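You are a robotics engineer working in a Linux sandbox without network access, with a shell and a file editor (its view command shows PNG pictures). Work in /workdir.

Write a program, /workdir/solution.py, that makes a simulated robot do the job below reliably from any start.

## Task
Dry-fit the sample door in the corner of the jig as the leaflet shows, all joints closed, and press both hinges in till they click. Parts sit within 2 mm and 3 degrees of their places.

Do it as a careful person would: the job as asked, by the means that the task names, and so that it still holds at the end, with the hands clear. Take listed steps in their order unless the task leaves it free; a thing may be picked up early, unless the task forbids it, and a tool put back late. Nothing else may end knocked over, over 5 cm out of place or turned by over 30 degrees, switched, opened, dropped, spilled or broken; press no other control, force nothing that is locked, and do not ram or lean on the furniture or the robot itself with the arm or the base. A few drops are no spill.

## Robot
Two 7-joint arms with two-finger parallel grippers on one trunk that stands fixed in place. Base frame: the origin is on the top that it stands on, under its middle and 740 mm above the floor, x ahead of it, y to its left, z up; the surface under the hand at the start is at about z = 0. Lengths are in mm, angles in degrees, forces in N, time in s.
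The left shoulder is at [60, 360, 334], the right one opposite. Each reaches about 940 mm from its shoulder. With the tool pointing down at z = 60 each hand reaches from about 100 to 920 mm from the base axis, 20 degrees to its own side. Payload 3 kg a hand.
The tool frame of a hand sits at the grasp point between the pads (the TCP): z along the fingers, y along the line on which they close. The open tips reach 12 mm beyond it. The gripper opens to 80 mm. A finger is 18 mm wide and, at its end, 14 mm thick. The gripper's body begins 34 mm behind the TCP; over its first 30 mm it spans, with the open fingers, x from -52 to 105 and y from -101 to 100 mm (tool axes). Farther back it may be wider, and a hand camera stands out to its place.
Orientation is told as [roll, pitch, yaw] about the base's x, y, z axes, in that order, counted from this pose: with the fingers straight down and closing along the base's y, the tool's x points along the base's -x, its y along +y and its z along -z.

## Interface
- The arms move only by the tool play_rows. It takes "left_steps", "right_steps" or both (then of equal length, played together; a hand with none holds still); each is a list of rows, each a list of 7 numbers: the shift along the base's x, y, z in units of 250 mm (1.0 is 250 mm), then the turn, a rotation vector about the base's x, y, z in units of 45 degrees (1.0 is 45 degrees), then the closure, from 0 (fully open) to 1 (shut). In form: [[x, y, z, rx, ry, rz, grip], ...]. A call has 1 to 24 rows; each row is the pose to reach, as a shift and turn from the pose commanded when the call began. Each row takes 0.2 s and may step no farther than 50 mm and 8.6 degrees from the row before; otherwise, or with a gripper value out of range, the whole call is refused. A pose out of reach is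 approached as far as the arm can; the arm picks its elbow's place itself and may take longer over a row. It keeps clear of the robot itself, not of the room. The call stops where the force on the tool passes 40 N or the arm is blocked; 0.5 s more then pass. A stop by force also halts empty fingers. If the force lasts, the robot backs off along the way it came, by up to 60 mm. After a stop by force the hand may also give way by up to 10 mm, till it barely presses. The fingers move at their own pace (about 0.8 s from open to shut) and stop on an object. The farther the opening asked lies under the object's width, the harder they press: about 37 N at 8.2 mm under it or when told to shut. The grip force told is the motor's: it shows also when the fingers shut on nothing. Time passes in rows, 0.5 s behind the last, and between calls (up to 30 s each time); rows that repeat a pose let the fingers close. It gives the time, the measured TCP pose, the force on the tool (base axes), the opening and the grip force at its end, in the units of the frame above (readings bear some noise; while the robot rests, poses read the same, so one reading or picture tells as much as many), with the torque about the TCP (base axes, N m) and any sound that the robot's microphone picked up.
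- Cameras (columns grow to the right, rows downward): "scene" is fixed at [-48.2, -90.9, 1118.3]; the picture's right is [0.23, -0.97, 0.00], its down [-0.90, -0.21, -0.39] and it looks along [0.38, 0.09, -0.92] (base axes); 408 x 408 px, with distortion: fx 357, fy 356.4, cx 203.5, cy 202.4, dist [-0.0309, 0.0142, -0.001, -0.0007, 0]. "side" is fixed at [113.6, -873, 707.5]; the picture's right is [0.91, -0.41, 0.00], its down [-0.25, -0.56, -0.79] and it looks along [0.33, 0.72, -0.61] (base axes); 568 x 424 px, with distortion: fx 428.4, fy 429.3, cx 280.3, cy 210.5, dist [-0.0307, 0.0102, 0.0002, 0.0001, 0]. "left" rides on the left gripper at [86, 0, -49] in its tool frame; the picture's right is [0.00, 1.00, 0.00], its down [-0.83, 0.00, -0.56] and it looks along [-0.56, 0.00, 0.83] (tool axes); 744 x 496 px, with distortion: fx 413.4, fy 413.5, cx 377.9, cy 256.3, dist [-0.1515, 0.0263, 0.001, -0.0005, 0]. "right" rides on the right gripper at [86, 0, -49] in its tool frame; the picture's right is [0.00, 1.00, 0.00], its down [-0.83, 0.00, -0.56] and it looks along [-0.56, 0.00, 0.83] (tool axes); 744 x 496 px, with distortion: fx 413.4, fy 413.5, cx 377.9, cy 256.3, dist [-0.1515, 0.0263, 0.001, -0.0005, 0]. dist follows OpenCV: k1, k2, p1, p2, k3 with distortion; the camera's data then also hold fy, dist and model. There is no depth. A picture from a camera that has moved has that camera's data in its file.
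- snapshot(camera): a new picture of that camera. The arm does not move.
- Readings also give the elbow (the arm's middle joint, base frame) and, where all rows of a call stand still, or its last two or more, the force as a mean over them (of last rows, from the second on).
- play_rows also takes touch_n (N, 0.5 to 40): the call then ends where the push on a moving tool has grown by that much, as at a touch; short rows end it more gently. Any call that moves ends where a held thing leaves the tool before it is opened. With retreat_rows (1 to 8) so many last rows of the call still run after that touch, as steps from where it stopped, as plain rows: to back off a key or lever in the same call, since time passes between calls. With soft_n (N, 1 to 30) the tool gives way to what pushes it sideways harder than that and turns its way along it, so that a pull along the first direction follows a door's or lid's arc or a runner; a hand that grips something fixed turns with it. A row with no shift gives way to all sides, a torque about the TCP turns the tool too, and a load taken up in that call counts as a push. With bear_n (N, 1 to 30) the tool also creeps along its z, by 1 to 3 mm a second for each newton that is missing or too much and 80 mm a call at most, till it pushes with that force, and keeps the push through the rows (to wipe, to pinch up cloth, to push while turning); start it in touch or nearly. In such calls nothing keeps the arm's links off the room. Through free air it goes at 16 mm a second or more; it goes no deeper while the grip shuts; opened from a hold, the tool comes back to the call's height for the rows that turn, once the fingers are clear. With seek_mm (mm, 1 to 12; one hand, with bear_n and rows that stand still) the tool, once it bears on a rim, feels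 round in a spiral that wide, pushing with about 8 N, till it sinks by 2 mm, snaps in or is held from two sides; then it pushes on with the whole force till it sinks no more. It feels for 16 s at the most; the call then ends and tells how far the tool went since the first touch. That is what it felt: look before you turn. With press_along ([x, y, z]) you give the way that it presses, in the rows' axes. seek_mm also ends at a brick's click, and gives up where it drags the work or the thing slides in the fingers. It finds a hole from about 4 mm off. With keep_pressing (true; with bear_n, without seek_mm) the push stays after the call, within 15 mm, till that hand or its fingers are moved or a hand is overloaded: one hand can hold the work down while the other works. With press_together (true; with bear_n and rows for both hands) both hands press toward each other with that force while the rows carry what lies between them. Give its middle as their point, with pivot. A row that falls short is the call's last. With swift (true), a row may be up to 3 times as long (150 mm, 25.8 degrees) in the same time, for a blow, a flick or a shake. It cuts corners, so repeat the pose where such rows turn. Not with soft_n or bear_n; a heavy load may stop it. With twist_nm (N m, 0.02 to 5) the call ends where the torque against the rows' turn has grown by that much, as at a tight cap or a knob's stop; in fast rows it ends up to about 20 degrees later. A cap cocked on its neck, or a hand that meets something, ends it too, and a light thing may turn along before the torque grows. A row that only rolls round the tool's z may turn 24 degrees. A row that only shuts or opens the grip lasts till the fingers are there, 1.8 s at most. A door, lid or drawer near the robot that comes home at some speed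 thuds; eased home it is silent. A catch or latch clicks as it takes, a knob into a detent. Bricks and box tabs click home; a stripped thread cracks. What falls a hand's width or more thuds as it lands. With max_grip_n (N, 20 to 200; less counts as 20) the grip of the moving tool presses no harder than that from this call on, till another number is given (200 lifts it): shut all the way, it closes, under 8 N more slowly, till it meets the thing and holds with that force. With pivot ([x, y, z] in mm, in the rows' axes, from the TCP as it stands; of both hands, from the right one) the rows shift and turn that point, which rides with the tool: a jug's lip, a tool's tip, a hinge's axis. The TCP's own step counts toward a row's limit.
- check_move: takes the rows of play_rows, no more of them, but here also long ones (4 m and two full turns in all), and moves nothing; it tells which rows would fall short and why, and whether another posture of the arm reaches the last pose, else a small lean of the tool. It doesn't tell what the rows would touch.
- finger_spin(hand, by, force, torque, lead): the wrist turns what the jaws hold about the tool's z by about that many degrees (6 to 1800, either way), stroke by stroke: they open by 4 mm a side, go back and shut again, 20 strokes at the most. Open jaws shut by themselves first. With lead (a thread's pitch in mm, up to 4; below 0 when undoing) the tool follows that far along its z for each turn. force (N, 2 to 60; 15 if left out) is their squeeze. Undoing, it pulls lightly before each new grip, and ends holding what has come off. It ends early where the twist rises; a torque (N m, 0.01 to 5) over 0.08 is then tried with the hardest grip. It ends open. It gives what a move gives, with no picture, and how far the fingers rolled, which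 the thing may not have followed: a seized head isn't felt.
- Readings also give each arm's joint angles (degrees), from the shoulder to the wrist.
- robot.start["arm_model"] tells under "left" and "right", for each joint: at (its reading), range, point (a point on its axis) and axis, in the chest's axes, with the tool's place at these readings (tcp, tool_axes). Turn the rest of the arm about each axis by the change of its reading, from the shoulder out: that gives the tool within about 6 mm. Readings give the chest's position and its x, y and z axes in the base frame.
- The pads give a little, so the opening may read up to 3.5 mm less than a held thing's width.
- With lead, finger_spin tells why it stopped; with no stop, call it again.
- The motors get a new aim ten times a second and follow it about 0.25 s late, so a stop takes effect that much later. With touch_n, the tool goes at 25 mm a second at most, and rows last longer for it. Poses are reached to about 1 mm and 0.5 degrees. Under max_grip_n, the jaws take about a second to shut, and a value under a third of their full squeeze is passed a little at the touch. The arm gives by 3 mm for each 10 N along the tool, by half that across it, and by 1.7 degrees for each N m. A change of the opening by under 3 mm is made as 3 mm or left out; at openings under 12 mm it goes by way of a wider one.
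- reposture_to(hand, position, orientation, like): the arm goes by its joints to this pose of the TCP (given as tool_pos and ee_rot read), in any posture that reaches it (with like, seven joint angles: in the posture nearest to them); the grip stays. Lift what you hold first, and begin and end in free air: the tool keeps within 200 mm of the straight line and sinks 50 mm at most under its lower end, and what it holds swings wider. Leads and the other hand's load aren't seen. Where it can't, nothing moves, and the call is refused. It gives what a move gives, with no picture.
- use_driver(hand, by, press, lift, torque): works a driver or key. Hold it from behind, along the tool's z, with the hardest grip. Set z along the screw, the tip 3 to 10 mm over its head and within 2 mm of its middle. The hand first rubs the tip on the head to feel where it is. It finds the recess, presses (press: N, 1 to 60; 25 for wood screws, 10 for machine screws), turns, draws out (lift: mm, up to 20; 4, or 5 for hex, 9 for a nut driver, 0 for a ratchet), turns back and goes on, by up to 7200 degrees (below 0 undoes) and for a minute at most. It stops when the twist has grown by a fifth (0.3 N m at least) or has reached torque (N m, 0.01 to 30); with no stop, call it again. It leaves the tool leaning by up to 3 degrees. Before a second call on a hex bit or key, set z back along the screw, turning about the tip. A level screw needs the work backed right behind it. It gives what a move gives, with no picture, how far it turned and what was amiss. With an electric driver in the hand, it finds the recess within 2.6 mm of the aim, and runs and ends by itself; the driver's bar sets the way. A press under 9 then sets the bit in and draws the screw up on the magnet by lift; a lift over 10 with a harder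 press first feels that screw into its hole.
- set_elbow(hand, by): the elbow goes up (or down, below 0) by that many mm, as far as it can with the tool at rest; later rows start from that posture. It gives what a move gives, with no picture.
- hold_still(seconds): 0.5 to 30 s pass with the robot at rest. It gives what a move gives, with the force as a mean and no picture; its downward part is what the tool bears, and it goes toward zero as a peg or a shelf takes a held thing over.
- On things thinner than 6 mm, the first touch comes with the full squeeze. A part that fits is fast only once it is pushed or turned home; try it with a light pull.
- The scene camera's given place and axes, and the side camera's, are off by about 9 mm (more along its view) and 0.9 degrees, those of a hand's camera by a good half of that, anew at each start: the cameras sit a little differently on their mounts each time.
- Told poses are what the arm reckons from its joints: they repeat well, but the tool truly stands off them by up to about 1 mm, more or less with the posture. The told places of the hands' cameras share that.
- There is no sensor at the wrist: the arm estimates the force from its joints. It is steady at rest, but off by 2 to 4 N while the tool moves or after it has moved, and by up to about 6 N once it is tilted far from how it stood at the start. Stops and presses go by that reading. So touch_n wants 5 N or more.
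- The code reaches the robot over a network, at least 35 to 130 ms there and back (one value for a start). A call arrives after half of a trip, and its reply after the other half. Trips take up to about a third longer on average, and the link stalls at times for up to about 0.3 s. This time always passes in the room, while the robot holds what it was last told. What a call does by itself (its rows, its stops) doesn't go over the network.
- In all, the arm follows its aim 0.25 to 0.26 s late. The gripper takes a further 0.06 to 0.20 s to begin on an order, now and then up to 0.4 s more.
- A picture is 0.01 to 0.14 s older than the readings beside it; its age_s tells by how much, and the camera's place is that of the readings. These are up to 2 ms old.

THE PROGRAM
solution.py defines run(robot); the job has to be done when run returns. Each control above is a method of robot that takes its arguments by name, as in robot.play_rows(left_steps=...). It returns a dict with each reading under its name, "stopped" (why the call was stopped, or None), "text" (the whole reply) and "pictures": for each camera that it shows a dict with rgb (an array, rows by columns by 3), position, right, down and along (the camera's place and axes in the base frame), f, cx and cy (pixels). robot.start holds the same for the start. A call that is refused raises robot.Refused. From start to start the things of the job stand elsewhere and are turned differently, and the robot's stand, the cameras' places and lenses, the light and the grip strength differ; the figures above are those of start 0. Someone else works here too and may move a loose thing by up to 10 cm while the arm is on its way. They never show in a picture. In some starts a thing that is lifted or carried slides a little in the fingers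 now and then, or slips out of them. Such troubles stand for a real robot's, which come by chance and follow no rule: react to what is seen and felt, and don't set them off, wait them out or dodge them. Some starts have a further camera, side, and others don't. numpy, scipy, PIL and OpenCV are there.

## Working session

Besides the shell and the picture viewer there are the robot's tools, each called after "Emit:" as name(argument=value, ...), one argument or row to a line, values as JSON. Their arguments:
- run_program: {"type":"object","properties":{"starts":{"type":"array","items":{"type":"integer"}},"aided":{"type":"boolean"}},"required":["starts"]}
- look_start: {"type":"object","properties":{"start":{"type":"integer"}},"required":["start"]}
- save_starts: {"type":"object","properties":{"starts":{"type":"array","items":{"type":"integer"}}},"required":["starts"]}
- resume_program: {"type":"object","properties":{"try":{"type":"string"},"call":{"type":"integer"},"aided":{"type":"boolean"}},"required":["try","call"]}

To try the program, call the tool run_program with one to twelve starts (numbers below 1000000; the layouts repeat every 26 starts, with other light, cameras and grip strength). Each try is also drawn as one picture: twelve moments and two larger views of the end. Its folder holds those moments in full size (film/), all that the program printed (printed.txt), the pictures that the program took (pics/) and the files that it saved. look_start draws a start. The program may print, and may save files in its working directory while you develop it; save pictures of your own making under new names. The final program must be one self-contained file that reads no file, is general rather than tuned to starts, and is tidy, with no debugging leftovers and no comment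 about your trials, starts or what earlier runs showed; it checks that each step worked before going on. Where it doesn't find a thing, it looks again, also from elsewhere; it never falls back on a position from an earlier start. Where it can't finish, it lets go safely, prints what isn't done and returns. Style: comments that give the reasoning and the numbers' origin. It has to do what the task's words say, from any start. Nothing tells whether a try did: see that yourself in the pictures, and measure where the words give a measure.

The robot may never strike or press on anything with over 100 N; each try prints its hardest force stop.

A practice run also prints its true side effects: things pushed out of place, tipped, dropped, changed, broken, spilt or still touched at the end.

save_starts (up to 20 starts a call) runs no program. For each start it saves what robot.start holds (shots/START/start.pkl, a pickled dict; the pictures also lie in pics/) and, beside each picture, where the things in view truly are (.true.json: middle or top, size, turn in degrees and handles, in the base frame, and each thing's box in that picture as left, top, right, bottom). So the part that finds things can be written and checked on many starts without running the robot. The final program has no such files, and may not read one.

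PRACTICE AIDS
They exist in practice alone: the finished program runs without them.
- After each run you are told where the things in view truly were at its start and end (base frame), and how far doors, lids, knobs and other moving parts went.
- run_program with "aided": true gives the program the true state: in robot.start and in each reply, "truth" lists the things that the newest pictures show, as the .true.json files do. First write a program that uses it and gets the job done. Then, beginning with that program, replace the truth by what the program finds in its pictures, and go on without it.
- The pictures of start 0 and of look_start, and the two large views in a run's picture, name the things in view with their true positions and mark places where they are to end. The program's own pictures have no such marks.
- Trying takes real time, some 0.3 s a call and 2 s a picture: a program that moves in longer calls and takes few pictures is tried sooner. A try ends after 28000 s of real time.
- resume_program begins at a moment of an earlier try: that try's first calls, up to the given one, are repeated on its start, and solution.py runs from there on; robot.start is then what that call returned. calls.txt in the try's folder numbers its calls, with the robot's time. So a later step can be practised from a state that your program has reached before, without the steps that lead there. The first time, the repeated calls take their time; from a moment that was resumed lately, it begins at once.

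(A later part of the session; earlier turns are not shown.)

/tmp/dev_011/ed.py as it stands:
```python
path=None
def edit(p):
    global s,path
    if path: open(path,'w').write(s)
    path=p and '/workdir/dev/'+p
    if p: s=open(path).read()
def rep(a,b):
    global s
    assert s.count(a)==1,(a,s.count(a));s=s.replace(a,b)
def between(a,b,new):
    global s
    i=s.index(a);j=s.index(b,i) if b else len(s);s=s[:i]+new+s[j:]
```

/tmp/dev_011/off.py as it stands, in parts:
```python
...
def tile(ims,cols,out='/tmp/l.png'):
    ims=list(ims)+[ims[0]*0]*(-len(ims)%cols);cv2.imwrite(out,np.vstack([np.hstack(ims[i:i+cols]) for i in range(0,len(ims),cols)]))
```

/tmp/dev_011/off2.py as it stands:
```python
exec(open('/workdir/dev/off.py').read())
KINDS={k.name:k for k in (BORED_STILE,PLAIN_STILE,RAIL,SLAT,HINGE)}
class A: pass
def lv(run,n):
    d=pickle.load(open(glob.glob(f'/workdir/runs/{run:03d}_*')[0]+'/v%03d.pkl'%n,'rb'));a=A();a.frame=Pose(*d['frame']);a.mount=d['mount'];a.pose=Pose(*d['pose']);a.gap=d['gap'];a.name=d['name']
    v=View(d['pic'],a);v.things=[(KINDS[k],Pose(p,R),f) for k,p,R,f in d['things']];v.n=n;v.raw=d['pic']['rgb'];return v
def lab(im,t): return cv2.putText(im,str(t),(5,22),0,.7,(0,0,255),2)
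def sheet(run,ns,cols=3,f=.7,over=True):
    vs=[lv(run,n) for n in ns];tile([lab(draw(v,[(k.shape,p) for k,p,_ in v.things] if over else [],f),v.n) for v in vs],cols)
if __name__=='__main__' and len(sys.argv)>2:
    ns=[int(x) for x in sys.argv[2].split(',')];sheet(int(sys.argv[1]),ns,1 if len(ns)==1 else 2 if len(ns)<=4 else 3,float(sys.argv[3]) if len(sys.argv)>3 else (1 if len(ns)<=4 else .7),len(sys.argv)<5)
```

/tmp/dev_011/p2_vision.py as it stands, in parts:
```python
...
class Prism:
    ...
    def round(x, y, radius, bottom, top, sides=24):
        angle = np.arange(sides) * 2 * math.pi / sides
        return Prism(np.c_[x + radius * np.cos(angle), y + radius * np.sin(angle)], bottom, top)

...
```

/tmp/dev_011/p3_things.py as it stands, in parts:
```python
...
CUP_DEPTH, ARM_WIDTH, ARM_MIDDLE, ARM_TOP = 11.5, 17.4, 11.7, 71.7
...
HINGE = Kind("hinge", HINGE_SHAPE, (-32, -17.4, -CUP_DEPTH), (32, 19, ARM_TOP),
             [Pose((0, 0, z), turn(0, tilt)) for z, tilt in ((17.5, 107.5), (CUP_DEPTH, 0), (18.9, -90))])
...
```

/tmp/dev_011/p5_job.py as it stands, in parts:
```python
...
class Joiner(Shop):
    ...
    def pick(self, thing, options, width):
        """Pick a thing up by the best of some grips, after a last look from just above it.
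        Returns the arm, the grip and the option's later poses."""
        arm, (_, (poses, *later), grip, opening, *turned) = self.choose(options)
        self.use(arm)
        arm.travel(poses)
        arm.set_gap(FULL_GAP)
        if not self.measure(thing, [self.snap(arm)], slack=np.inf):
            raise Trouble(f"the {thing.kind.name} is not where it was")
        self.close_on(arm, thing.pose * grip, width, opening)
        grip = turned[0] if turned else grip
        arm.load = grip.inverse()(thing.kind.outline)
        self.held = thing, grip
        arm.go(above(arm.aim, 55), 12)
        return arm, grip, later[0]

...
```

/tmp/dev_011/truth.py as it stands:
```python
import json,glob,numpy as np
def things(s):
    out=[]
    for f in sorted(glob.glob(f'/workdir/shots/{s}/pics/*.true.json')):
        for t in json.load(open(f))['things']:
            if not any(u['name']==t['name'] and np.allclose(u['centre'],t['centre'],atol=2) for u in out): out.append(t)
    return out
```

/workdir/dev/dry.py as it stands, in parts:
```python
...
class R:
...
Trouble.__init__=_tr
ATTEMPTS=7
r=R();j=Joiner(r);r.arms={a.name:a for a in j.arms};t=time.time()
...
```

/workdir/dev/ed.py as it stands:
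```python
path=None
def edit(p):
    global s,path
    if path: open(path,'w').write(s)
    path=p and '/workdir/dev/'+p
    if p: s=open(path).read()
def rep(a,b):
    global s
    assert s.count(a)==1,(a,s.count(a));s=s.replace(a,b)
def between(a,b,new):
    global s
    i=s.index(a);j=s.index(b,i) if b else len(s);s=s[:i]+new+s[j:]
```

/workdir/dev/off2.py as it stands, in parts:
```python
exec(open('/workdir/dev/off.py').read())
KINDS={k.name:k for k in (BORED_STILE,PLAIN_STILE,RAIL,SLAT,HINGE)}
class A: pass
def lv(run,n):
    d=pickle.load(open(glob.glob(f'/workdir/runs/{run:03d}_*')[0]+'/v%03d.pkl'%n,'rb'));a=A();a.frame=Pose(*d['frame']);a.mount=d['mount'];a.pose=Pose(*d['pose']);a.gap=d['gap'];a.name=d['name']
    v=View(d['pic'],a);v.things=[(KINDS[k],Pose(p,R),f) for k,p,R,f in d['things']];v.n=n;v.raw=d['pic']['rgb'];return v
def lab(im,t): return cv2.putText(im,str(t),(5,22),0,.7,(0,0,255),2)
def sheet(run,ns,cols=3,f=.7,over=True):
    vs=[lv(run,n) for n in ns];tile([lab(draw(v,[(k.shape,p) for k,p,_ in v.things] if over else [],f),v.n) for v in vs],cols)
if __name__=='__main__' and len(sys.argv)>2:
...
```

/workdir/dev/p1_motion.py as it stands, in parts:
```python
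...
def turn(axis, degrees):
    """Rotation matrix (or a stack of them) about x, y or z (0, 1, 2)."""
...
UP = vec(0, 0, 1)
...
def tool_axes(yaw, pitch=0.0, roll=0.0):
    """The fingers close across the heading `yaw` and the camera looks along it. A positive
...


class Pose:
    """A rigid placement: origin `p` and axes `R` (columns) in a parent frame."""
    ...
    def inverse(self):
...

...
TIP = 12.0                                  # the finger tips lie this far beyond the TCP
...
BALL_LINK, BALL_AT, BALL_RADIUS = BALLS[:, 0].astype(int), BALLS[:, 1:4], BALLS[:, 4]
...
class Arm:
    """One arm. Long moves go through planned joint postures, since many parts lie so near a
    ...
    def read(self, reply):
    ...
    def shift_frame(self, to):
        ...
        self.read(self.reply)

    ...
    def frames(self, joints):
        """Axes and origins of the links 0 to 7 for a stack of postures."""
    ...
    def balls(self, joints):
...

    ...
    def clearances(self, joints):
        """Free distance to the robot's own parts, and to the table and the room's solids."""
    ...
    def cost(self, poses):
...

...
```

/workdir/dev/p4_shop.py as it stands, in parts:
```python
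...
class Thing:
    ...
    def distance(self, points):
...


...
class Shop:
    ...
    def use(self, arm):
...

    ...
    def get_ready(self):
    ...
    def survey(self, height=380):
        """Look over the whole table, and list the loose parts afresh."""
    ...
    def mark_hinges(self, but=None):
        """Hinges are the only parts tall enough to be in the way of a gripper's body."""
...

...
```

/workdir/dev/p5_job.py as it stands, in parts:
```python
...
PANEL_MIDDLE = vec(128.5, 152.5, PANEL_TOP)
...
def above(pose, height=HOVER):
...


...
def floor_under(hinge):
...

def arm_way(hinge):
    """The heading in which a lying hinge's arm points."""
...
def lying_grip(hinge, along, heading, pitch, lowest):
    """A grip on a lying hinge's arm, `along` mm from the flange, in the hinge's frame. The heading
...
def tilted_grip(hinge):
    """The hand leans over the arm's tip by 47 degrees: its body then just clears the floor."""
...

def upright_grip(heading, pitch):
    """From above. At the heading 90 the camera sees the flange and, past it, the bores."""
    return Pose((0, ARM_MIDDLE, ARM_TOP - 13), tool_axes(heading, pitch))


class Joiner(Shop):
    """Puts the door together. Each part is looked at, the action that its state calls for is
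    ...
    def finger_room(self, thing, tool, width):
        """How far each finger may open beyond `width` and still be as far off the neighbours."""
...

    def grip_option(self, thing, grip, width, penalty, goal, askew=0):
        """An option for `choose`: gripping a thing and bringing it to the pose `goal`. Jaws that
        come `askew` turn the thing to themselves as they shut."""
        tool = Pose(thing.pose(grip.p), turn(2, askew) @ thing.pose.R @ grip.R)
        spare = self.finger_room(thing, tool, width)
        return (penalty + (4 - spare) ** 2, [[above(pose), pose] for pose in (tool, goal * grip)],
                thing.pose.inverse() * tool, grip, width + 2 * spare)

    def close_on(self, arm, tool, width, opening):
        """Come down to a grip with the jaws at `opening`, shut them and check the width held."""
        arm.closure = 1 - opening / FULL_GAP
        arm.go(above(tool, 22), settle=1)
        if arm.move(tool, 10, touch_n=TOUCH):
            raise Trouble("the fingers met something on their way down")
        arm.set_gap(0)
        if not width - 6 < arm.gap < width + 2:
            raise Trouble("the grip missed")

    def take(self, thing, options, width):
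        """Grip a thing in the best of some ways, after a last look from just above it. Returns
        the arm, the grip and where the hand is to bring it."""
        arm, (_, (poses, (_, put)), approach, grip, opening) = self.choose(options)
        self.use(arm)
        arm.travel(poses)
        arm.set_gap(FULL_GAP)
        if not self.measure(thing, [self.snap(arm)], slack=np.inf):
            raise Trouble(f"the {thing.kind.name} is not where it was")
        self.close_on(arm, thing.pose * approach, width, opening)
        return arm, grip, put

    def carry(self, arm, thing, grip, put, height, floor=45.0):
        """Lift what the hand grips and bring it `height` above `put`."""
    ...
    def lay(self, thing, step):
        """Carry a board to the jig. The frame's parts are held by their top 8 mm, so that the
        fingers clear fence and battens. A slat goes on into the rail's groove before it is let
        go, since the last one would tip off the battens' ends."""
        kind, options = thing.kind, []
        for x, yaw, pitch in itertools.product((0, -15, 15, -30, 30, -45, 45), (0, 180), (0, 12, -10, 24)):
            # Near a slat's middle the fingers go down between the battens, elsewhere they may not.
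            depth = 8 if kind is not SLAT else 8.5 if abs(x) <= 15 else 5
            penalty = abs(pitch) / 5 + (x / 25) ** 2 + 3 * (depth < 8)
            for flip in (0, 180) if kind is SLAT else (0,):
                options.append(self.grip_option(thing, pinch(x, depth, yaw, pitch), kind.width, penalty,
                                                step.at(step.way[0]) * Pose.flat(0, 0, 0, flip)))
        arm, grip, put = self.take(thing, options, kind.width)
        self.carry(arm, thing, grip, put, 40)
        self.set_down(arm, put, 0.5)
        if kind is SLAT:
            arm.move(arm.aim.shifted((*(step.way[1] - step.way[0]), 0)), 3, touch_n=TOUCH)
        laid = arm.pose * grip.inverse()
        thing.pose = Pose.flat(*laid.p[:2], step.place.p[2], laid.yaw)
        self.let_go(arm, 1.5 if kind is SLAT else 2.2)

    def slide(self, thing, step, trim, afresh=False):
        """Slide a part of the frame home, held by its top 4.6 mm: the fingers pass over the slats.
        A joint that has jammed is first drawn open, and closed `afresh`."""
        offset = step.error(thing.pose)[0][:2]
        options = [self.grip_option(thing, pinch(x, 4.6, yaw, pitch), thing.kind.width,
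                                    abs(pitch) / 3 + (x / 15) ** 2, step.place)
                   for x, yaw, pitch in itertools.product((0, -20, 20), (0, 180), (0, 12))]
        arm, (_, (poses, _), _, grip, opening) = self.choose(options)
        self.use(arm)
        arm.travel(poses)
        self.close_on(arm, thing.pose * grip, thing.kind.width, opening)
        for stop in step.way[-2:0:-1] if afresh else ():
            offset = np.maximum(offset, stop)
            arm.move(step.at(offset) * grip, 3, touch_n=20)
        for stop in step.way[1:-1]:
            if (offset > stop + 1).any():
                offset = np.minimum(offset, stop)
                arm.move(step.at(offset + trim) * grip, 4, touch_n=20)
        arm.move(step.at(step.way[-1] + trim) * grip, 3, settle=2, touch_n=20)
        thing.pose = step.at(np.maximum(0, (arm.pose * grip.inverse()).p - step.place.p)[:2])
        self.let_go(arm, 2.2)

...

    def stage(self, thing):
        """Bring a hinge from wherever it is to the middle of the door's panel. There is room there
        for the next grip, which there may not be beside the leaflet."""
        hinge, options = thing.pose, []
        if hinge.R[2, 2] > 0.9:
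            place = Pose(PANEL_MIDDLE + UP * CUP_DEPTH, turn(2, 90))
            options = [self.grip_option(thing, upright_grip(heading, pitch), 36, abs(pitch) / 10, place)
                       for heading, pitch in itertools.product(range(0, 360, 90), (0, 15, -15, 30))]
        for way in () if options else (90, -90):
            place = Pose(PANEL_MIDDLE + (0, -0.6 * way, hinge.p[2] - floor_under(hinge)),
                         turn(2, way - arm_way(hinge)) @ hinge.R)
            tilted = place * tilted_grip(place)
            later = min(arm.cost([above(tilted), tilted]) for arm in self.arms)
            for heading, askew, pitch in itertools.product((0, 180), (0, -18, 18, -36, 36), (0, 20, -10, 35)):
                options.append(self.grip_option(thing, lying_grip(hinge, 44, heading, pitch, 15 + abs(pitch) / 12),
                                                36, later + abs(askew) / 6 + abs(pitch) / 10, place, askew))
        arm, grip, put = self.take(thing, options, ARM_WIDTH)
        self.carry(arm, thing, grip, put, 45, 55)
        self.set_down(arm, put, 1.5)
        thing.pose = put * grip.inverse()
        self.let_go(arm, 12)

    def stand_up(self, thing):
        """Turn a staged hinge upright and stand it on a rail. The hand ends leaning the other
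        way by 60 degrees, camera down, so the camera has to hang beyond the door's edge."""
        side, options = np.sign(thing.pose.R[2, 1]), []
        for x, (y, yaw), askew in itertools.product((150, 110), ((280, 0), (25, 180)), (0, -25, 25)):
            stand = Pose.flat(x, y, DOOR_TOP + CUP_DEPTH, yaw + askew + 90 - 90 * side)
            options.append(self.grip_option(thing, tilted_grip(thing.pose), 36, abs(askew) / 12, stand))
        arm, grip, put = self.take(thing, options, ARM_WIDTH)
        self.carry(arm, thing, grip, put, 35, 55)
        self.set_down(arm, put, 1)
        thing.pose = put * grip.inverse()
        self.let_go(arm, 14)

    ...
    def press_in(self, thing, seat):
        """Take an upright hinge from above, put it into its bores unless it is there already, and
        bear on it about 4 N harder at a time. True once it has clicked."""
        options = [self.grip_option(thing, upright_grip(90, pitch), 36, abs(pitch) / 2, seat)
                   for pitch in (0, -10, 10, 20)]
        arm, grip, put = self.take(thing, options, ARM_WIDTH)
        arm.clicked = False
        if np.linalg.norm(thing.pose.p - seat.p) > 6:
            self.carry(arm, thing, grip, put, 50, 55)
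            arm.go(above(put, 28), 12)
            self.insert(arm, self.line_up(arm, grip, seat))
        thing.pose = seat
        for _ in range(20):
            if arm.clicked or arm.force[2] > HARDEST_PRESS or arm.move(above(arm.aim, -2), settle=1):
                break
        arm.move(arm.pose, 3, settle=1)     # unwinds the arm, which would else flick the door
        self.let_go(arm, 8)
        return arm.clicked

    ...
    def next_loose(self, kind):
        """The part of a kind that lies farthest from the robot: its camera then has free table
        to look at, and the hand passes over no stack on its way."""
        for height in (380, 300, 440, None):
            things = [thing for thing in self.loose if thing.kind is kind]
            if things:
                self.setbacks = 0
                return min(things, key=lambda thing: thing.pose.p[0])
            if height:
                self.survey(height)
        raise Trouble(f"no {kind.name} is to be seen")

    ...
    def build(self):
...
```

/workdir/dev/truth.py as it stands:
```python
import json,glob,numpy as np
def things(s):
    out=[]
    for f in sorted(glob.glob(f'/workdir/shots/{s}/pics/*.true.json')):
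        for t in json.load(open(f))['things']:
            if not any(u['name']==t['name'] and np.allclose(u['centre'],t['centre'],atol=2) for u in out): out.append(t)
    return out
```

```bash
cd /workdir; export OMP_NUM_THREADS=1 OPENBLAS_NUM_THREADS=1; seq 1 25 | xargs -P2 -I{} sh -c 'python3 dev/dry.py {} > /tmp/dry_{}.txt 2>&1'; for i in $(seq 1 25); do cut -c1-520 /tmp/dry_$i.txt | uniq | tail -6; done
```

```text
1 [500. 110.] OK t741 cpu12 loo:r16 lay:l9 sli:l4 lay:l1 sli:l1 lay:r4 pus:r0 lay:r6 pus:r0 lay:r6 pus:r0 lay:r12 pus:r1 lay:l6 sli:l1 lay:l6 sli:l1 sta:r3 sta:r2 pre:r1 sta:r3 sta:r3 pre:r0
2 [500. 160.] OK t752 cpu13 loo:r16 lay:l5 sli:l1 lay:l1 sli:l3 lay:r1 pus:r1 lay:r4 pus:r0 lay:r6 pus:r0 lay:r8 pus:r1 lay:l6 sli:l1 lay:l6 sli:l1 sta:r9 sta:r4 pre:r2 sta:r3 sta:r4 pre:r2
   !! jump right [ 565.8 -115.   400. ] get_ready
3 [500. 310.] FAIL a hinge could not be pressed in t521 cpu14 cal:l20 look:NONE look:NONE look:NONE lay:l13 sli:l3 lay:l6 sli:l10 lay:l2 pus:l3 lay:l1 pus:l4 lay:l4 pus:l8 lay:l6 pus:l7 lay:l6 sli:l1 lay:l8 sli:l11 stage:NONE stage:NONE stage:NONE stage:NONE stage:NONE stage:NONE stage:NONE stage:NONE stage:NONE stage:NONE stage:NONE stage:NONE stage:NONE stage:NONE <a hinge could not be pressed in>
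4 [500. 260.] OK t773 cpu17 cal:l11 loo:r16 lay:l6 sli:l1 lay:l5 sli:l9 lay:r1 pus:r1 lay:r7 pus:r1 lay:r6 pus:r1 lay:r17 pus:r1 lay:l10 sli:l1 lay:l6 sli:l10 sta:r2 sta:r4 pre:r3 sta:r2 sta:r4 pre:r3
5 [500. 160.] FAIL a hinge could not be pressed in t655 cpu14 loo:r16 lay:l6 sli:l3 lay:l1 sli:l3 lay:r1 pus:r0 lay:r4 pus:r0 lay:r6 pus:r0 lay:r9 pus:r1 lay:l6 sli:l1 lay:l5 sli:l1 sta:r1 sta:r4 pre:r2 stage:NONE stage:NONE stage:NONE stage:NONE stage:NONE stage:NONE stage:NONE stage:NONE stage:NONE stage:NONE stage:NONE stage:NONE stage:NONE stage:NONE <a hinge could not be pressed in>
6 [500. 260.] OK t773 cpu17 cal:l11 loo:r16 lay:l5 sli:l1 lay:l5 sli:l9 lay:r1 pus:r1 lay:r7 pus:r1 lay:r5 pus:r1 lay:r9 pus:r1 lay:l6 sli:l1 lay:l9 sli:l10 sta:r3 sta:r4 pre:r3 sta:r2 sta:r4 pre:r3
7 [500. 260.] OK t788 cpu18 cal:l11 loo:r16 lay:l6 sli:l1 lay:l5 sli:l9 lay:r5 pus:r1 lay:r6 pus:r1 lay:r6 pus:r1 lay:r13 pus:r1 lay:l5 sli:l1 lay:l6 sli:l10 sta:r3 sta:r2 pre:r3 sta:r2 sta:r4 pre:r3
   !! jump right [ 578.6 -147.9  400. ] get_ready
8 [500. 260.] FAIL a hinge could not be pressed in t600 cpu18 cal:l11 loo:r16 lay:l5 sli:l1 lay:l5 sli:l9 lay:r1 pus:r1 lay:r7 pus:r1 lay:r6 pus:r1 lay:r24 pus:r1 lay:l5 sli:l1 lay:l6 sli:l10 stage:NONE stage:NONE stage:NONE stage:NONE stage:NONE stage:NONE stage:NONE stage:NONE stage:NONE stage:NONE stage:NONE stage:NONE stage:NONE stage:NONE <a hinge could not be pressed in>
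   !! jump right [ 151. -209.  130.] recover
   !! jump right [ 152.57 -194.08  130.  ] recover
   !! jump right [ 151. -209.  130.] recover
9 [450. 260.] FAIL the slat 4 could not be fitted t590 cpu81 cal:l14 loo:r16 lay:l7 sli:l1 lay:l6 sli:l11 lay:r7 pus:r1 lay:r5 pus:r1 lay:r6 pus:r0 lay:r12 <the right arm finds no way to [208. 187.  69.]> lay:r9 <the right arm finds no way to [208. 172.  69.]> lay:r10 <the right arm finds no way to [208. 157.  68.]> lay:r11 <the right arm finds no way to [208. 202.  72.]> lay:r9 <the right arm finds no way to [208. 187.  69.]> lay:r10 <the right arm finds no way to [208. 157.  69.]> lay:r9 <the right arm finds no w
   !! jump right [ 193.1 -229.3  130. ] recover
   !! jump right [ 187. -243.  130.] recover
   !! jump right [ 193.1 -229.3  130. ] recover
10 [500. 210.] FAIL the slat 4 could not be fitted t577 cpu77 loo:r16 lay:l1 sli:l1 lay:l5 sli:l7 lay:r6 pus:r1 lay:r5 pus:r1 lay:r7 pus:r0 lay:r11 <the right arm finds no way to [208. 187.  69.]> lay:r9 <the right arm finds no way to [208. 187.  69.]> lay:r9 <the right arm finds no way to [208. 187.  69.]> lay:r8 <the right arm finds no way to [208. 172.  69.]> lay:r9 <the right arm finds no way to [208. 187.  69.]> lay:r9 <the right arm finds no way to [208. 187.  69.]> lay:r10 <the right arm finds no way to [208
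11 [500. 260.] OK t783 cpu16 cal:l11 loo:r16 lay:l6 sli:l1 lay:l7 sli:l9 lay:r1 pus:r1 lay:r6 pus:r1 lay:r5 pus:r1 lay:r9 pus:r1 lay:l6 sli:l1 lay:l12 sli:l10 sta:r1 sta:r4 pre:r3 sta:r2 sta:r4 pre:r3
12 [500. 160.] FAIL a hinge could not be pressed in t586 cpu16 loo:r16 lay:l4 sli:l1 lay:l1 sli:l3 lay:r5 pus:r1 lay:r6 pus:r0 lay:r6 pus:r0 lay:r12 pus:r0 lay:l6 sli:l1 lay:l5 sli:l1 stage:NONE stage:NONE stage:NONE stage:NONE stage:NONE stage:NONE stage:NONE stage:NONE stage:NONE stage:NONE stage:NONE stage:NONE stage:NONE stage:NONE <a hinge could not be pressed in>
13 [500. 210.] OK t745 cpu15 loo:r16 lay:l6 sli:l2 lay:l4 sli:l7 lay:r3 pus:r1 lay:r6 pus:r1 lay:r5 pus:r0 lay:r6 pus:r0 lay:l6 sli:l1 lay:l4 sli:l6 sta:r1 sta:r2 pre:r3 sta:r10 sta:r4 pre:r3
   !! jump right [ 582.4 -165.   400. ] get_ready
14 [500. 260.] FAIL a hinge could not be pressed in t614 cpu20 cal:l11 loo:r16 lay:l6 sli:l1 lay:l5 sli:l9 lay:r6 pus:r1 lay:r6 pus:r1 lay:r5 pus:r1 lay:r6 pus:r1 loo:l21 lay:l19 sli:l1 lay:l6 sli:l10 stage:NONE stage:NONE stage:NONE stage:NONE stage:NONE stage:NONE stage:NONE stage:NONE stage:NONE stage:NONE stage:NONE stage:NONE stage:NONE stage:NONE <a hinge could not be pressed in>
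15 [450. 210.] OK t761 cpu18 cal:l12 loo:r16 lay:l8 sli:l2 lay:l6 sli:l11 lay:r4 pus:r0 lay:r6 pus:r0 lay:r6 pus:r0 lay:r11 pus:r3 lay:l10 sli:l1 lay:l8 sli:l13 sta:r5 sta:r5 pre:r3 sta:r2 sta:r5 pre:r3
16 [500. 260.] OK t793 cpu17 cal:l11 loo:r16 lay:l6 sli:l1 lay:l5 sli:l9 lay:r2 pus:r1 lay:r6 pus:r1 lay:r5 pus:r1 lay:r6 pus:r1 lay:l5 sli:l1 lay:l6 sli:l10 sta:r10 sta:r2 pre:r3 sta:r3 sta:r4 pre:r3
17 [500. 260.] OK t774 cpu16 cal:l11 loo:r16 lay:l6 sli:l2 lay:l5 sli:l9 lay:r4 pus:r1 lay:r7 pus:r1 lay:r5 pus:r1 lay:r10 pus:r1 lay:l5 sli:l1 lay:l6 sli:l10 sta:r17 sta:r4 pre:r3 sta:r2 sta:r4 pre:r3
18 [450. 160.] OK t735 cpu17 loo:r16 lay:l5 sli:l1 lay:l4 sli:l8 lay:r1 pus:r0 lay:r7 pus:r0 lay:r6 pus:r0 lay:l18 pus:l3 lay:l6 sli:l0 lay:l14 sli:l12 sta:r15 sta:r4 pre:r2 sta:r2 sta:r4 pre:r5
19 [500. 160.] OK t758 cpu13 loo:r16 lay:l6 sli:l1 lay:l1 sli:l3 lay:r1 pus:r0 lay:r7 pus:r0 lay:r6 pus:r0 lay:r10 pus:r1 lay:l10 sli:l1 lay:l3 sli:l1 sta:r5 sta:r4 pre:r2 sta:r9 sta:r4 pre:r2
20 [450. 260.] OK t803 cpu17 cal:l14 loo:r16 lay:l6 sli:l1 lay:l7 sli:l11 lay:r5 pus:r1 lay:r6 pus:r1 lay:r6 pus:r0 lay:r11 pus:r1 lay:l6 sli:l1 lay:l14 sli:l11 sta:r13 sta:r5 pre:r3 sta:r3 sta:r6 pre:r3
21 [500. 260.] OK t717 cpu15 cal:l11 loo:r16 lay:l7 sli:l1 lay:l5 sli:l9 lay:r5 pus:r1 lay:r7 pus:r1 lay:r6 pus:r1 lay:r16 pus:r1 lay:l6 sli:l1 lay:l11 sli:l10 sta:r2 sta:r6 pre:r3 pre:r1
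22 [500. 260.] OK t786 cpu18 cal:l11 loo:r16 lay:l12 sli:l2 lay:l5 sli:l9 lay:r4 pus:r1 lay:r6 pus:r1 lay:r6 pus:r1 lay:r11 pus:r1 lay:l6 sli:l1 lay:l6 sli:l10 sta:r1 sta:r2 pre:r3 sta:r4 sta:r4 pre:r3
23 [500. 660.] FAIL the bored stile could not be fitted t221 cpu71 calibrate:NONE cal:l10 look:NONE look:NONE look:NONE lay:l2 <the left arm finds no way to [ 33. 182.  75.]> lay:l2 <the left arm finds no way to [ 33. 182.  75.]> lay:l3 <the left arm finds no way to [ 33. 166.  75.]> lay:l3 <the left arm finds no way to [ 33. 196.  75.]> lay:l3 <the left arm finds no way to [ 33. 166.  75.]> lay:l4 <the left arm finds no way to [ 33. 196.  75.]> lay:l2 <the left arm finds no way to [ 33. 182.  75.]> <the bored stil
24 [500. 160.] OK t742 cpu14 loo:r16 lay:l6 sli:l2 lay:l1 sli:l3 lay:r1 pus:r0 lay:r4 pus:r0 lay:r7 pus:r0 lay:r8 pus:r1 lay:l6 sli:l1 lay:l5 sli:l1 sta:r3 sta:r1 pre:r2 sta:r3 sta:r4 pre:r2
   !! jump right [ 615.2 -274.1  400. ] get_ready
25 [500. 260.] OK t790 cpu18 cal:l11 loo:r16 lay:l6 sli:l1 lay:l5 sli:l9 lay:r2 pus:r1 lay:r7 pus:r1 lay:r6 pus:r1 lay:r18 pus:r1 lay:l5 sli:l1 lay:l6 sli:l10 sta:r7 sta:r4 pre:r3 sta:r3 sta:r4 pre:r3
```

```bash
cd /workdir; cat > /tmp/a.py <<'EOF'
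exec(open('/workdir/dev/off2.py').read());exec(open('/workdir/dev/truth.py').read())
ims=[]
for S in (3,5,8,12,14,17,18,23):
    T=things(S)
    print(S,[(t['name'][:7],[int(c) for c in t['centre'][:2]],int(t['yaw']),t['tilt']) for t in T if t['name'] in('leaflet','cup hinge','slat rest')])
    im=cv2.imread(f'/workdir/shots/{S}/pics/000_scene.png');ims.append(lab(cv2.resize(im,(480,480),interpolation=cv2.INTER_CUBIC),S))
tile(ims,4)
EOF
python3 /tmp/a.py; cat /tmp/dry_23.txt | cut -c1-200
```

```text
3 [('cup hin', [514, -256], -44, 107), ('cup hin', [687, -136], -104, 107), ('leaflet', [642, 150], -90, 0), ('slat re', [299, -233], -106, 0)]
5 [('cup hin', [594, -414], -54, 107), ('cup hin', [628, -285], 151, 107), ('leaflet', [642, -11], -91, 0), ('slat re', [372, -361], -98, 0)]
8 [('cup hin', [670, -181], -119, 107), ('cup hin', [619, -309], 40, 107), ('leaflet', [654, 103], -90, 0), ('slat re', [310, -249], -63, 0)]
12 [('cup hin', [592, -255], 39, 107), ('cup hin', [554, -327], -23, 107), ('leaflet', [654, 3], -90, 0), ('slat re', [350, -320], -92, 0)]
14 [('cup hin', [606, -175], 87, 107), ('cup hin', [545, -278], 83, 107), ('leaflet', [650, 102], -89, 0), ('slat re', [314, -244], -105, 0)]
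17 [('cup hin', [639, -182], -102, 107), ('cup hin', [504, -210], -124, 107), ('leaflet', [645, 95], -89, 0)]
18 [('cup hin', [597, -422], -102, 107), ('cup hin', [656, -305], -105, 107), ('leaflet', [641, -17], -92, 0), ('slat re', [325, -342], -94, 0)]
23 [('cup hin', [521, 46], -164, 107), ('cup hin', [608, 184], -98, 107), ('leaflet', [654, 503], -90, 0)]
23 [500. 660.] FAIL the bored stile could not be fitted t221 cpu71 calibrate:NONE cal:l10 look:NONE look:NONE look:NONE lay:l2 <the left arm finds no way to [ 33. 182.  75.]> lay:l2 <the left arm find
```

View /tmp/l.png

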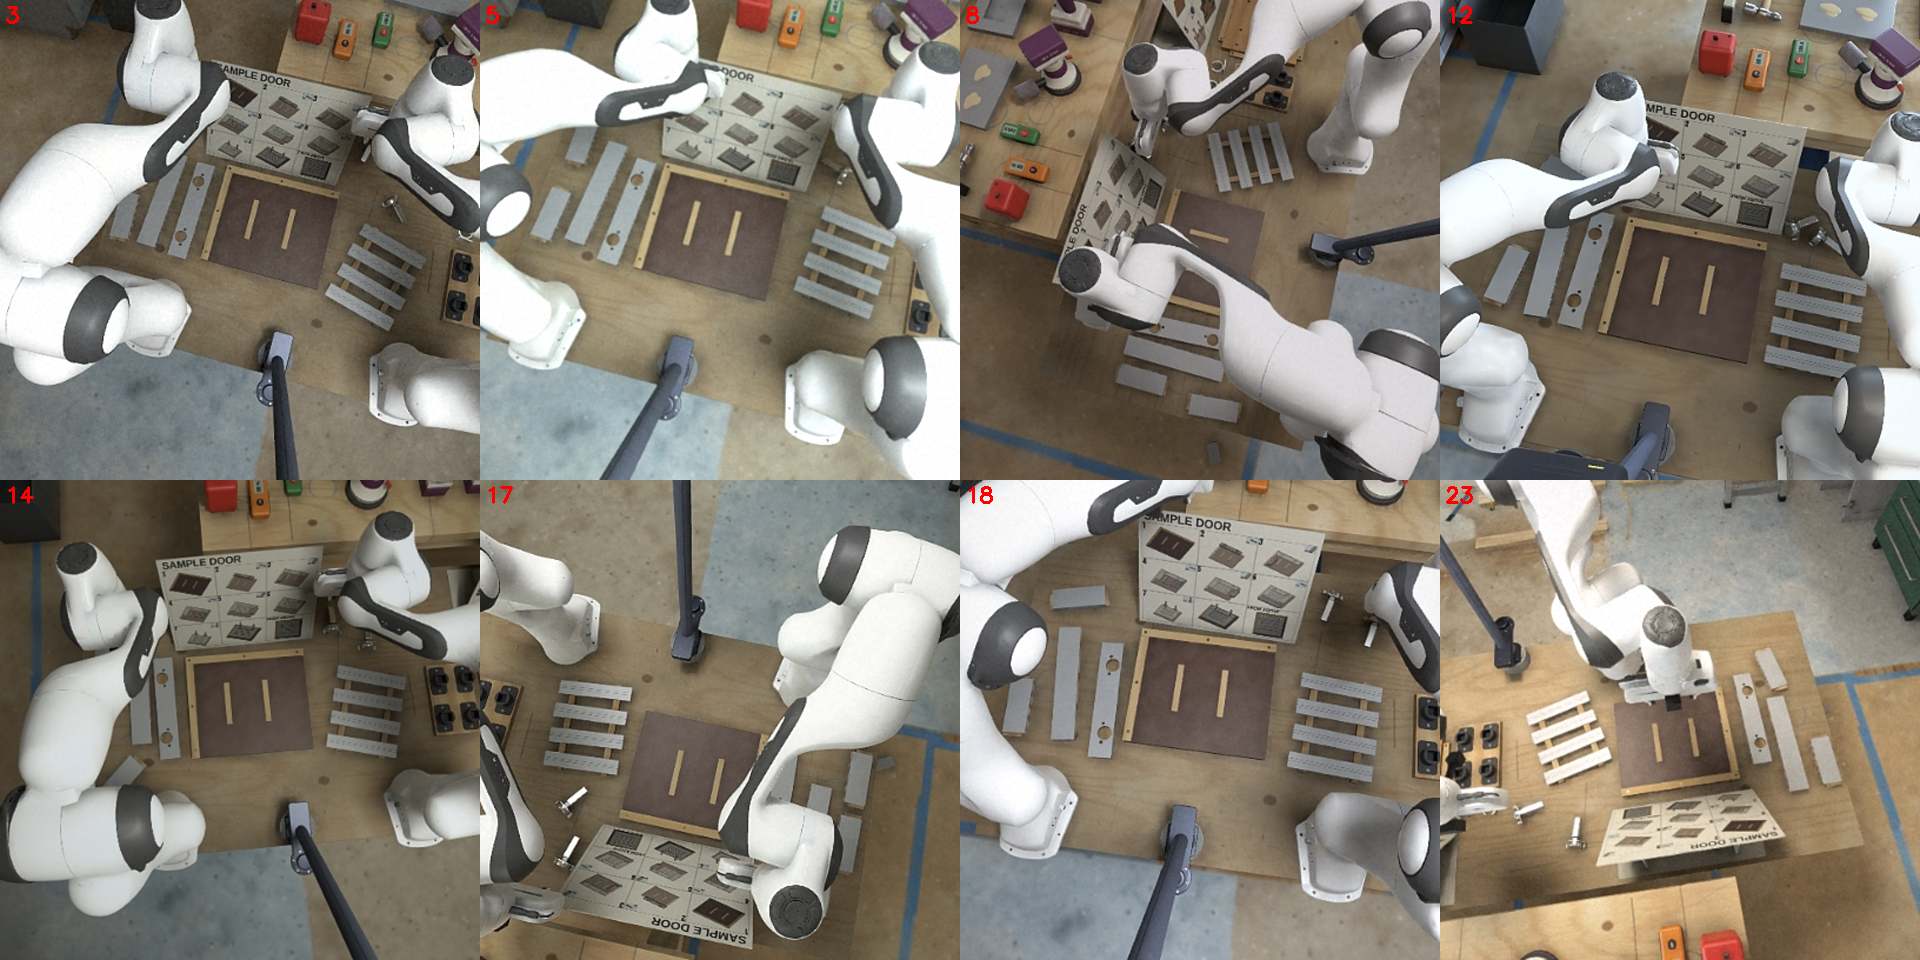

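```bash
cd /workdir; export OMP_NUM_THREADS=1; python3 - <<'EOF'
s=open('/workdir/dev/dry.py').read()
open('/workdir/dev/drylib.py','w').write(s[:s.index('ATTEMPTS=7')])
open('/workdir/dev/dry.py','w').write("exec(open('/workdir/dev/drylib.py').read())\n"+s[s.index('ATTEMPTS=7'):])
EOF
cat > /tmp/a.py <<'EOF'
exec(open('/workdir/dev/drylib.py').read())
r=R();j=Joiner(r);r.arms={a.name:a for a in j.arms}
j.get_ready();j.survey();print(S,[a.name for a in j.arms]);j.use(r.arms['right']);arm=r.arms['right']
if arm not in j.arms: arm.shift_frame(arm.frame.inverse()*jig)
for t in [t for t in j.loose if t.kind is HINGE]:
    for alone in (0,1):
        j.mark_hinges(but=t)
        if alone: j.room.solids.pop(('hinge',0))
        ok=[]
        for heading,askew,pitch in itertools.product((0,180),(0,-18,18,-30,30,-45,45),(0,20,-10,35,47)):
            g=lying_grip(t.pose,44,heading,pitch,15+abs(pitch)/12);tool=Pose(t.pose(g.p),turn(2,askew)@t.pose.R@g.R)
            c=arm.cost([above(tool),tool])
            if c<99: ok.append((round(c+abs(askew)/6+abs(pitch)/10),heading,askew,pitch))
        wing=[]
        for side,heading,pitch in itertools.product((1,-1),(90,270),(0,20,35)):
            p=t.pose((28.5*side,-6,-3));p[2]=15;tool=Pose(p,tool_axes(arm_way(t.pose)+heading,pitch));c=arm.cost([above(tool),tool])
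            if c<99: wing.append((round(c+pitch/10),side,heading,pitch))
        print('  ',t.pose.p.round(),round(arm_way(t.pose)),'alone' if alone else 'both',sorted(ok)[:3],'wing',sorted(wing)[:2])
        if ok and min(ok)[0]<6: break
EOF
for s in 3 5 8 12 14 17 18 20; do python3 /tmp/a.py $s 2>&1 | grep -v '!!'; done
```

```text
3 ['left']
   [-34. 545.  18.] 46 both [(0, 180, 0, 0), (1, 180, 0, -10), (2, 0, 0, -10)] wing [(0, -1, 90, 0), (0, 1, 90, 0)]
   [-215.  453.   18.] -14 both [(12, 180, -30, 35), (13, 180, -30, 47), (15, 180, -45, 35)] wing [(0, 1, 270, 0), (3, 1, 90, 20)]
   [-215.  453.   18.] -14 alone [(12, 180, -30, 35), (13, 180, -30, 47), (15, 180, -45, 35)] wing [(0, 1, 270, 0), (3, 1, 90, 20)]
5 ['left', 'right']
   [-117.  557.   18.] 36 both [(0, 180, 0, 0), (1, 180, 0, -10), (2, 180, 0, 20)] wing [(0, 1, 90, 0), (1, 1, 270, 0)]
   [-114.  470.   18.] -119 both [(13, 180, 0, 47)] wing []
   [-114.  470.   18.] -119 alone [(13, 180, 0, 47)] wing [(3, -1, 270, 20), (4, -1, 270, 35)]
8 ['left', 'right']
   [-195.  455.   18.] -29 both [(20, 180, -45, 47)] wing [(2, 1, 270, 0), (5, 1, 90, 0)]
   [-195.  455.   18.] -29 alone [(11, 180, -18, 35), (11, 180, -18, 47), (13, 180, -30, 47)] wing [(0, 1, 270, 0), (3, 1, 90, 20)]
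   [-100.  547.   18.] 130 both [(2, 0, 0, 20), (3, 0, -18, 0), (3, 0, 0, 0)] wing [(0, -1, 90, 0), (1, 1, 90, 0)]
12 ['left', 'right']
   [-74. 393.  18.] 129 both [] wing []
   [-74. 393.  18.] 129 alone [(8, 0, 0, 47), (10, 0, 0, 35), (11, 0, -18, 47)] wing []
   [-65. 460.  18.] 67 both [(0, 180, 0, 0), (2, 180, 0, -10), (3, 0, 0, 0)] wing []
14 ['left', 'right']
   [-77. 433.  18.] 177 both [(15, 0, -45, 35), (15, 0, -45, 47), (18, 180, 45, 35)] wing [(5, -1, 90, 0), (11, 1, 270, 35)]
   [-77. 433.  18.] 177 alone [(15, 0, -45, 35), (15, 0, -45, 47), (18, 180, 45, 35)] wing [(2, -1, 90, 0), (4, -1, 270, 35)]
   [-16. 534.  18.] 173 both [(5, 0, -18, 0), (5, 0, 0, 0), (5, 0, 0, 20)] wing [(0, -1, 90, 0), (1, -1, 270, 0)]
17 ['left', 'right']
   [-167.  448.   18.] -12 both [(14, 180, -30, 47), (15, 180, -45, 47)] wing [(1, 1, 270, 0), (4, 1, 90, 35)]
   [-167.  448.   18.] -12 alone [(14, 180, -30, 47), (15, 180, -45, 47)] wing [(0, 1, 270, 0), (4, 1, 90, 35)]
   [-28. 486.  18.] -34 both [(1, 0, 0, 0), (1, 180, 0, 0), (2, 180, 0, -10)] wing [(0, 1, 270, 0), (2, -1, 270, 0)]
18 ['left', 'right']
   [-175.  588.   18.] -12 both [(0, 180, 0, 0), (1, 0, 0, 0), (1, 180, 0, -10)] wing [(0, 1, 270, 0), (1, -1, 270, 0)]
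   [-234.  472.   18.] -15 both [(14, 180, -45, 35), (15, 180, -30, 35)] wing [(4, 1, 270, 0), (6, 1, 90, 20)]
   [-234.  472.   18.] -15 alone [(12, 180, -30, 35), (13, 180, -30, 47), (14, 180, -45, 35)] wing [(0, 1, 270, 0), (3, 1, 90, 20)]
20 ['left', 'right']
   [-14. 565.  18.] -95 both [(1, 0, 0, 0), (1, 180, 0, 0), (2, 0, 0, -10)] wing [(0, -1, 270, 0), (1, -1, 90, 0)]
   [-153.  447.   18.] -12 both [(13, 180, -30, 47), (14, 180, -30, 35), (15, 0, 45, 35)] wing [(0, 1, 270, 0), (3, 1, 90, 20)]
   [-153.  447.   18.] -12 alone [(13, 180, -30, 47), (14, 180, -30, 35), (15, 0, 45, 35)] wing [(0, 1, 270, 0), (3, 1, 90, 20)]
```

```bash
cd /workdir; export OMP_NUM_THREADS=1; cat > /tmp/e.py <<'EOF'
exec(open('/workdir/dev/ed.py').read())
edit('p5_job.py')
rep('''def upright_grip(''','''def wing_grip(hinge, side, heading, pitch):
    """A grip on a lying hinge from a dowel's end to the flange's face, clear of the cup. The
    hand's long side then lies along the hinge, which suits one that lies close by the leaflet."""
    point = hinge((28.5 * side, -3, -3.3))
    point[2] = floor_under(hinge) + 15 + abs(pitch) / 12
    return hinge.inverse() * Pose(point, tool_axes(arm_way(hinge) + heading, pitch))


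def upright_grip(''')
between('    def grip_option(','    def close_on(','''    def grip_option(self, thing, grip, width, penalty, goal, askew=0):
        """An option for `choose`: gripping a thing across `width` and bringing it to the pose
        `goal`. Jaws that come `askew` turn the thing to themselves as they shut."""
        tool = Pose(thing.pose(grip.p), turn(2, askew) @ thing.pose.R @ grip.R)
        span = width
        if thing.kind is HINGE:
            span = 16 + (width + 24 * abs(math.sin(math.radians(askew)))) / math.cos(math.radians(askew))
        spare = self.finger_room(thing, tool, span)
        return (penalty + (4 - spare) ** 2, [[above(pose), pose] for pose in (tool, goal * grip)],
                thing.pose.inverse() * tool, grip, width, span + 2 * spare)

''')
rep("    def take(self, thing, options, width):","    def take(self, thing, options):")
rep("approach, grip, opening) = self.choose","approach, grip, width, opening) = self.choose")
rep("self.take(thing, options, kind.width)","self.take(thing, options)")
s=s.replace("self.take(thing, options, ARM_WIDTH)","self.take(thing, options)")
rep("(poses, _), _, grip, opening) = self.choose","(poses, _), _, grip, width, opening) = self.choose")
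rep("thing.pose * grip, thing.kind.width, opening)","thing.pose * grip, width, opening)")
between("    def stage(self","        self.carry(arm, thing, grip, put, 45, 55)",'''    def staging_options(self, thing):
        hinge, options = thing.pose, []
        if hinge.R[2, 2] > 0.9:
            place = Pose(PANEL_MIDDLE + UP * CUP_DEPTH, turn(2, 90))
            return [self.grip_option(thing, upright_grip(heading, pitch), ARM_WIDTH, abs(pitch) / 10, place)
                    for heading, pitch in itertools.product(range(0, 360, 90), (0, 15, -15, 30))]
        for way in (90, -90):
            place = Pose(PANEL_MIDDLE + (0, -0.6 * way, hinge.p[2] - floor_under(hinge)),
                         turn(2, way - arm_way(hinge)) @ hinge.R)
            tilted = place * tilted_grip(place)
            later = min(arm.cost([above(tilted), tilted]) for arm in self.arms)
            for heading, askew, pitch in itertools.product((0, 180), (0, -15, 15, -30, 30, -42, 42), (0, 20, -10, 35, 47)):
                grip = lying_grip(hinge, 44 + abs(askew) / 6, heading, pitch, 15 + abs(pitch) / 14)
                options.append(self.grip_option(thing, grip, ARM_WIDTH, later + abs(askew) / 6 + abs(pitch) / 10,
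                                                place, askew))
            for side, heading, pitch in itertools.product((1, -1), (90, 270), (0, 20)):
                options.append(self.grip_option(thing, wing_grip(hinge, side, heading, pitch), 15,
                                                later + 4 + pitch / 5, place))
        return options

    def stage(self, thing):
        """Bring a hinge from wherever it is to the middle of the door's panel. There is room there
        for the next grip, which there may not be beside the leaflet."""
        arm, grip, put = self.take(thing, self.staging_options(thing))
''')
rep("tilted_grip(thing.pose), 36,","tilted_grip(thing.pose), ARM_WIDTH,")
rep("upright_grip(90, pitch), 36,","upright_grip(90, pitch), ARM_WIDTH,")
rep('''        """The part of a kind that lies farthest from the robot: its camera then has free table
        to look at, and the hand passes over no stack on its way."""
''','''        """The next part of a kind. Boards are taken from the far side, so that those close to a
        shoulder have room round them in their turn; hinges from the side away from the leaflet."""
''')
rep("key=lambda thing: thing.pose.p[0])","key=lambda thing: -thing.pose((0, 0, 30))[1] if kind is HINGE else thing.pose.p[0])")
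edit(None)
EOF
python3 /tmp/e.py; cat > /tmp/a.py <<'EOF'
exec(open('/workdir/dev/drylib.py').read())
r=R();j=Joiner(r);r.arms={a.name:a for a in j.arms}
rt=Arm.route
def rt2(self,goal,floor,tries):
    w=rt(self,goal,floor,tries)
    if w is None:
        print('no route',self.name,self.joints.round(),goal.round(),'floor',floor,'from',self.pose.p,'other',self.other.joints.round())
        q=self.joints+(goal-self.joints)*np.linspace(0,1,12)[:,None];own,room=self.clearances(q);ax,og=self.frames(q)
        pts=og[:,7,None]+np.vstack([self.load,[(0,50,TIP),(0,-50,TIP)]])@ax[:,7].transpose(0,2,1)
        print(' own',own.round(),'\n room',room.round(),'\n h',pts[...,2].min(1).round(),'\n loadroom',self.room.distance(pts).min(1).round())
        b=np.c_[self.balls(self.joints),BALL_RADIUS][BALL_LINK==0];print(' base',(np.linalg.norm(pts[:,:,None]-b[:,:3],axis=-1)-b[:,3]).min((1,2)).round())
        if tries>=2: sys.exit()
    return w
Arm.route=rt2
j.build()
EOF
for s in 9 10 23; do python3 /tmp/a.py $s 2>&1 | grep -v '!!' | head -13; done
```

```text
no route right [ 115.   19.  -59.  158. -150.  -24.  -57.] [ 45.  19.  18. 148. -11.   6. -17.] floor 45.0 from [297.43 454.08  77.88] other [-24. -37. -15. 142.  -9.  74.   7.]
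 own [63. 51. 14.  1. 17. 26. 38. 48. 45. 49. 62. 70.] 
 room [90. 85. 82. 77. 71. 67. 66. 68. 72. 76. 78. 82.] 
 h [66. 43. 25. 12.  6.  5.  9. 17. 28. 39. 48. 58.] 
 loadroom [248. 275. 298. 282. 267. 254. 240. 227. 220. 220. 224. 215.]
 base [ -2.  25.  65. 122. 184. 243. 269. 293. 312. 306. 302. 300.]
no route right [ 115.   19.  -59.  158. -150.  -24.  -57.] [ 57.  18.  10. 148.  10.   6. -33.] floor 45.0 from [297.43 454.08  77.88] other [-24. -37. -15. 142.  -9.  74.   7.]
 own [63. 46.  7. -0. 16. 29. 48. 54. 54. 59. 52. 52.] 
 room [90. 87. 86. 80. 75. 73. 73. 75. 79. 84. 82. 82.] 
 h [66. 42. 24. 12.  8.  9. 15. 24. 34. 44. 51. 58.] 
 loadroom [248. 280. 300. 283. 266. 251. 240. 225. 217. 217. 221. 215.]
 base [ -2.  31.  78. 140. 205. 266. 291. 314. 329. 319. 308. 300.]
no route right [ 115.   19.  -59.  158. -150.  -24.  -57.] [ 32.  21.  28. 146. -33.   8.  -1.] floor 45.0 from [297.43 454.08  77.88] other [-24. -37. -15. 142.  -9.  74.   7.]
no route right [ 15.  15.  42. 158. 151. -23.  19.] [ 56.  16.   6. 150.  29.   6. -57.] floor 45.0 from [306.9  439.3   77.88] other [-24. -37. -15. 142.  -9.  74.   7.]
 own [ 61.  73.  93.  98. 102. 108. 111. 117. 126. 117. 105.  94.] 
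 room [90. 89. 87. 86. 85. 83. 81. 79. 78. 78. 79. 82.] 
 h [66. 52. 42. 37. 36. 39. 44. 46. 49. 53. 55. 58.] 
 loadroom [194. 197. 147. 144. 120. 101. 112. 113. 129. 158. 196. 209.]
 base [ -7.  58. 129. 163. 197. 227. 232. 238. 249. 264. 271. 282.]
no route right [ 15.  15.  42. 158. 151. -23.  19.] [ 40.  16.  18. 151.   8.   5. -41.] floor 45.0 from [306.9  439.3   77.88] other [-24. -37. -15. 142.  -9.  74.   7.]
 own [ 61.  75.  92.  92.  95. 104. 112. 122. 130. 118. 109. 101.] 
 room [90. 89. 89. 88. 86. 85. 84. 83. 81. 81. 81. 82.] 
 h [66. 52. 43. 38. 39. 43. 47. 50. 53. 55. 57. 58.] 
 loadroom [194. 193. 138. 143. 105.  99. 102. 104. 123. 155. 195. 209.]
 base [ -7.  63. 138. 174. 211. 241. 246. 252. 261. 273. 276. 282.]
no route right [ 15.  15.  42. 158. 151. -23.  19.] [ 81.  17. -15. 148.  51.  11. -73.] floor 45.0 from [306.9  439.3   77.88] other [-24. -37. -15. 142.  -9.  74.   7.]
no route left [ -0.  30. -49. 136.  46.  32. -85.] [  -2.   12.  -13.  151.    9.   17. -113.] floor 45.0 from [152.   -98.26  78.  ] other [-24. -37. -15. 142.  -9.  74.   7.]
 own [187. 186. 185. 185. 184. 184. 184. 185. 185. 186. 185. 184.] 
 room [30. 39. 49. 58. 72. 86. 86. 75. 63. 54. 49. 47.] 
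 h [55. 45. 38. 34. 31. 31. 32. 34. 37. 41. 45. 52.] 
 loadroom [-20.  -2.  15.  21.  35.  31.  30.  33.  40.  49.  62.  62.]
 base [306. 308. 312. 318. 324. 319. 312. 307. 302. 299. 297. 296.]
no route left [ -0.  30. -49. 136.  46.  32. -85.] [ -28.   12.   10.  151.   -7.   17. -101.] floor 45.0 from [152.   -98.26  78.  ] other [-24. -37. -15. 142.  -9.  74.   7.]
 own [187. 189. 191. 194. 196. 196. 197. 198. 199. 200. 196. 186.] 
 room [30. 37. 44. 52. 62. 67. 68. 72. 61. 53. 48. 47.] 
 h [55. 37. 25. 17. 13. 13. 16. 20. 25. 31. 41. 52.] 
 loadroom [-20.  -7.  10.  22.  29.  31.  31.  34.  40.  50.  62.  62.]
 base [306. 304. 305. 309. 314. 309. 303. 299. 296. 295. 295. 296.]
no route left [ -0.  30. -49. 136.  46.  32. -85.] [  22.   15.  -33.  150.   26.   19. -125.] floor 45.0 from [152.   -98.26  78.  ] other [-24. -37. -15. 142.  -9.  74.   7.]
```

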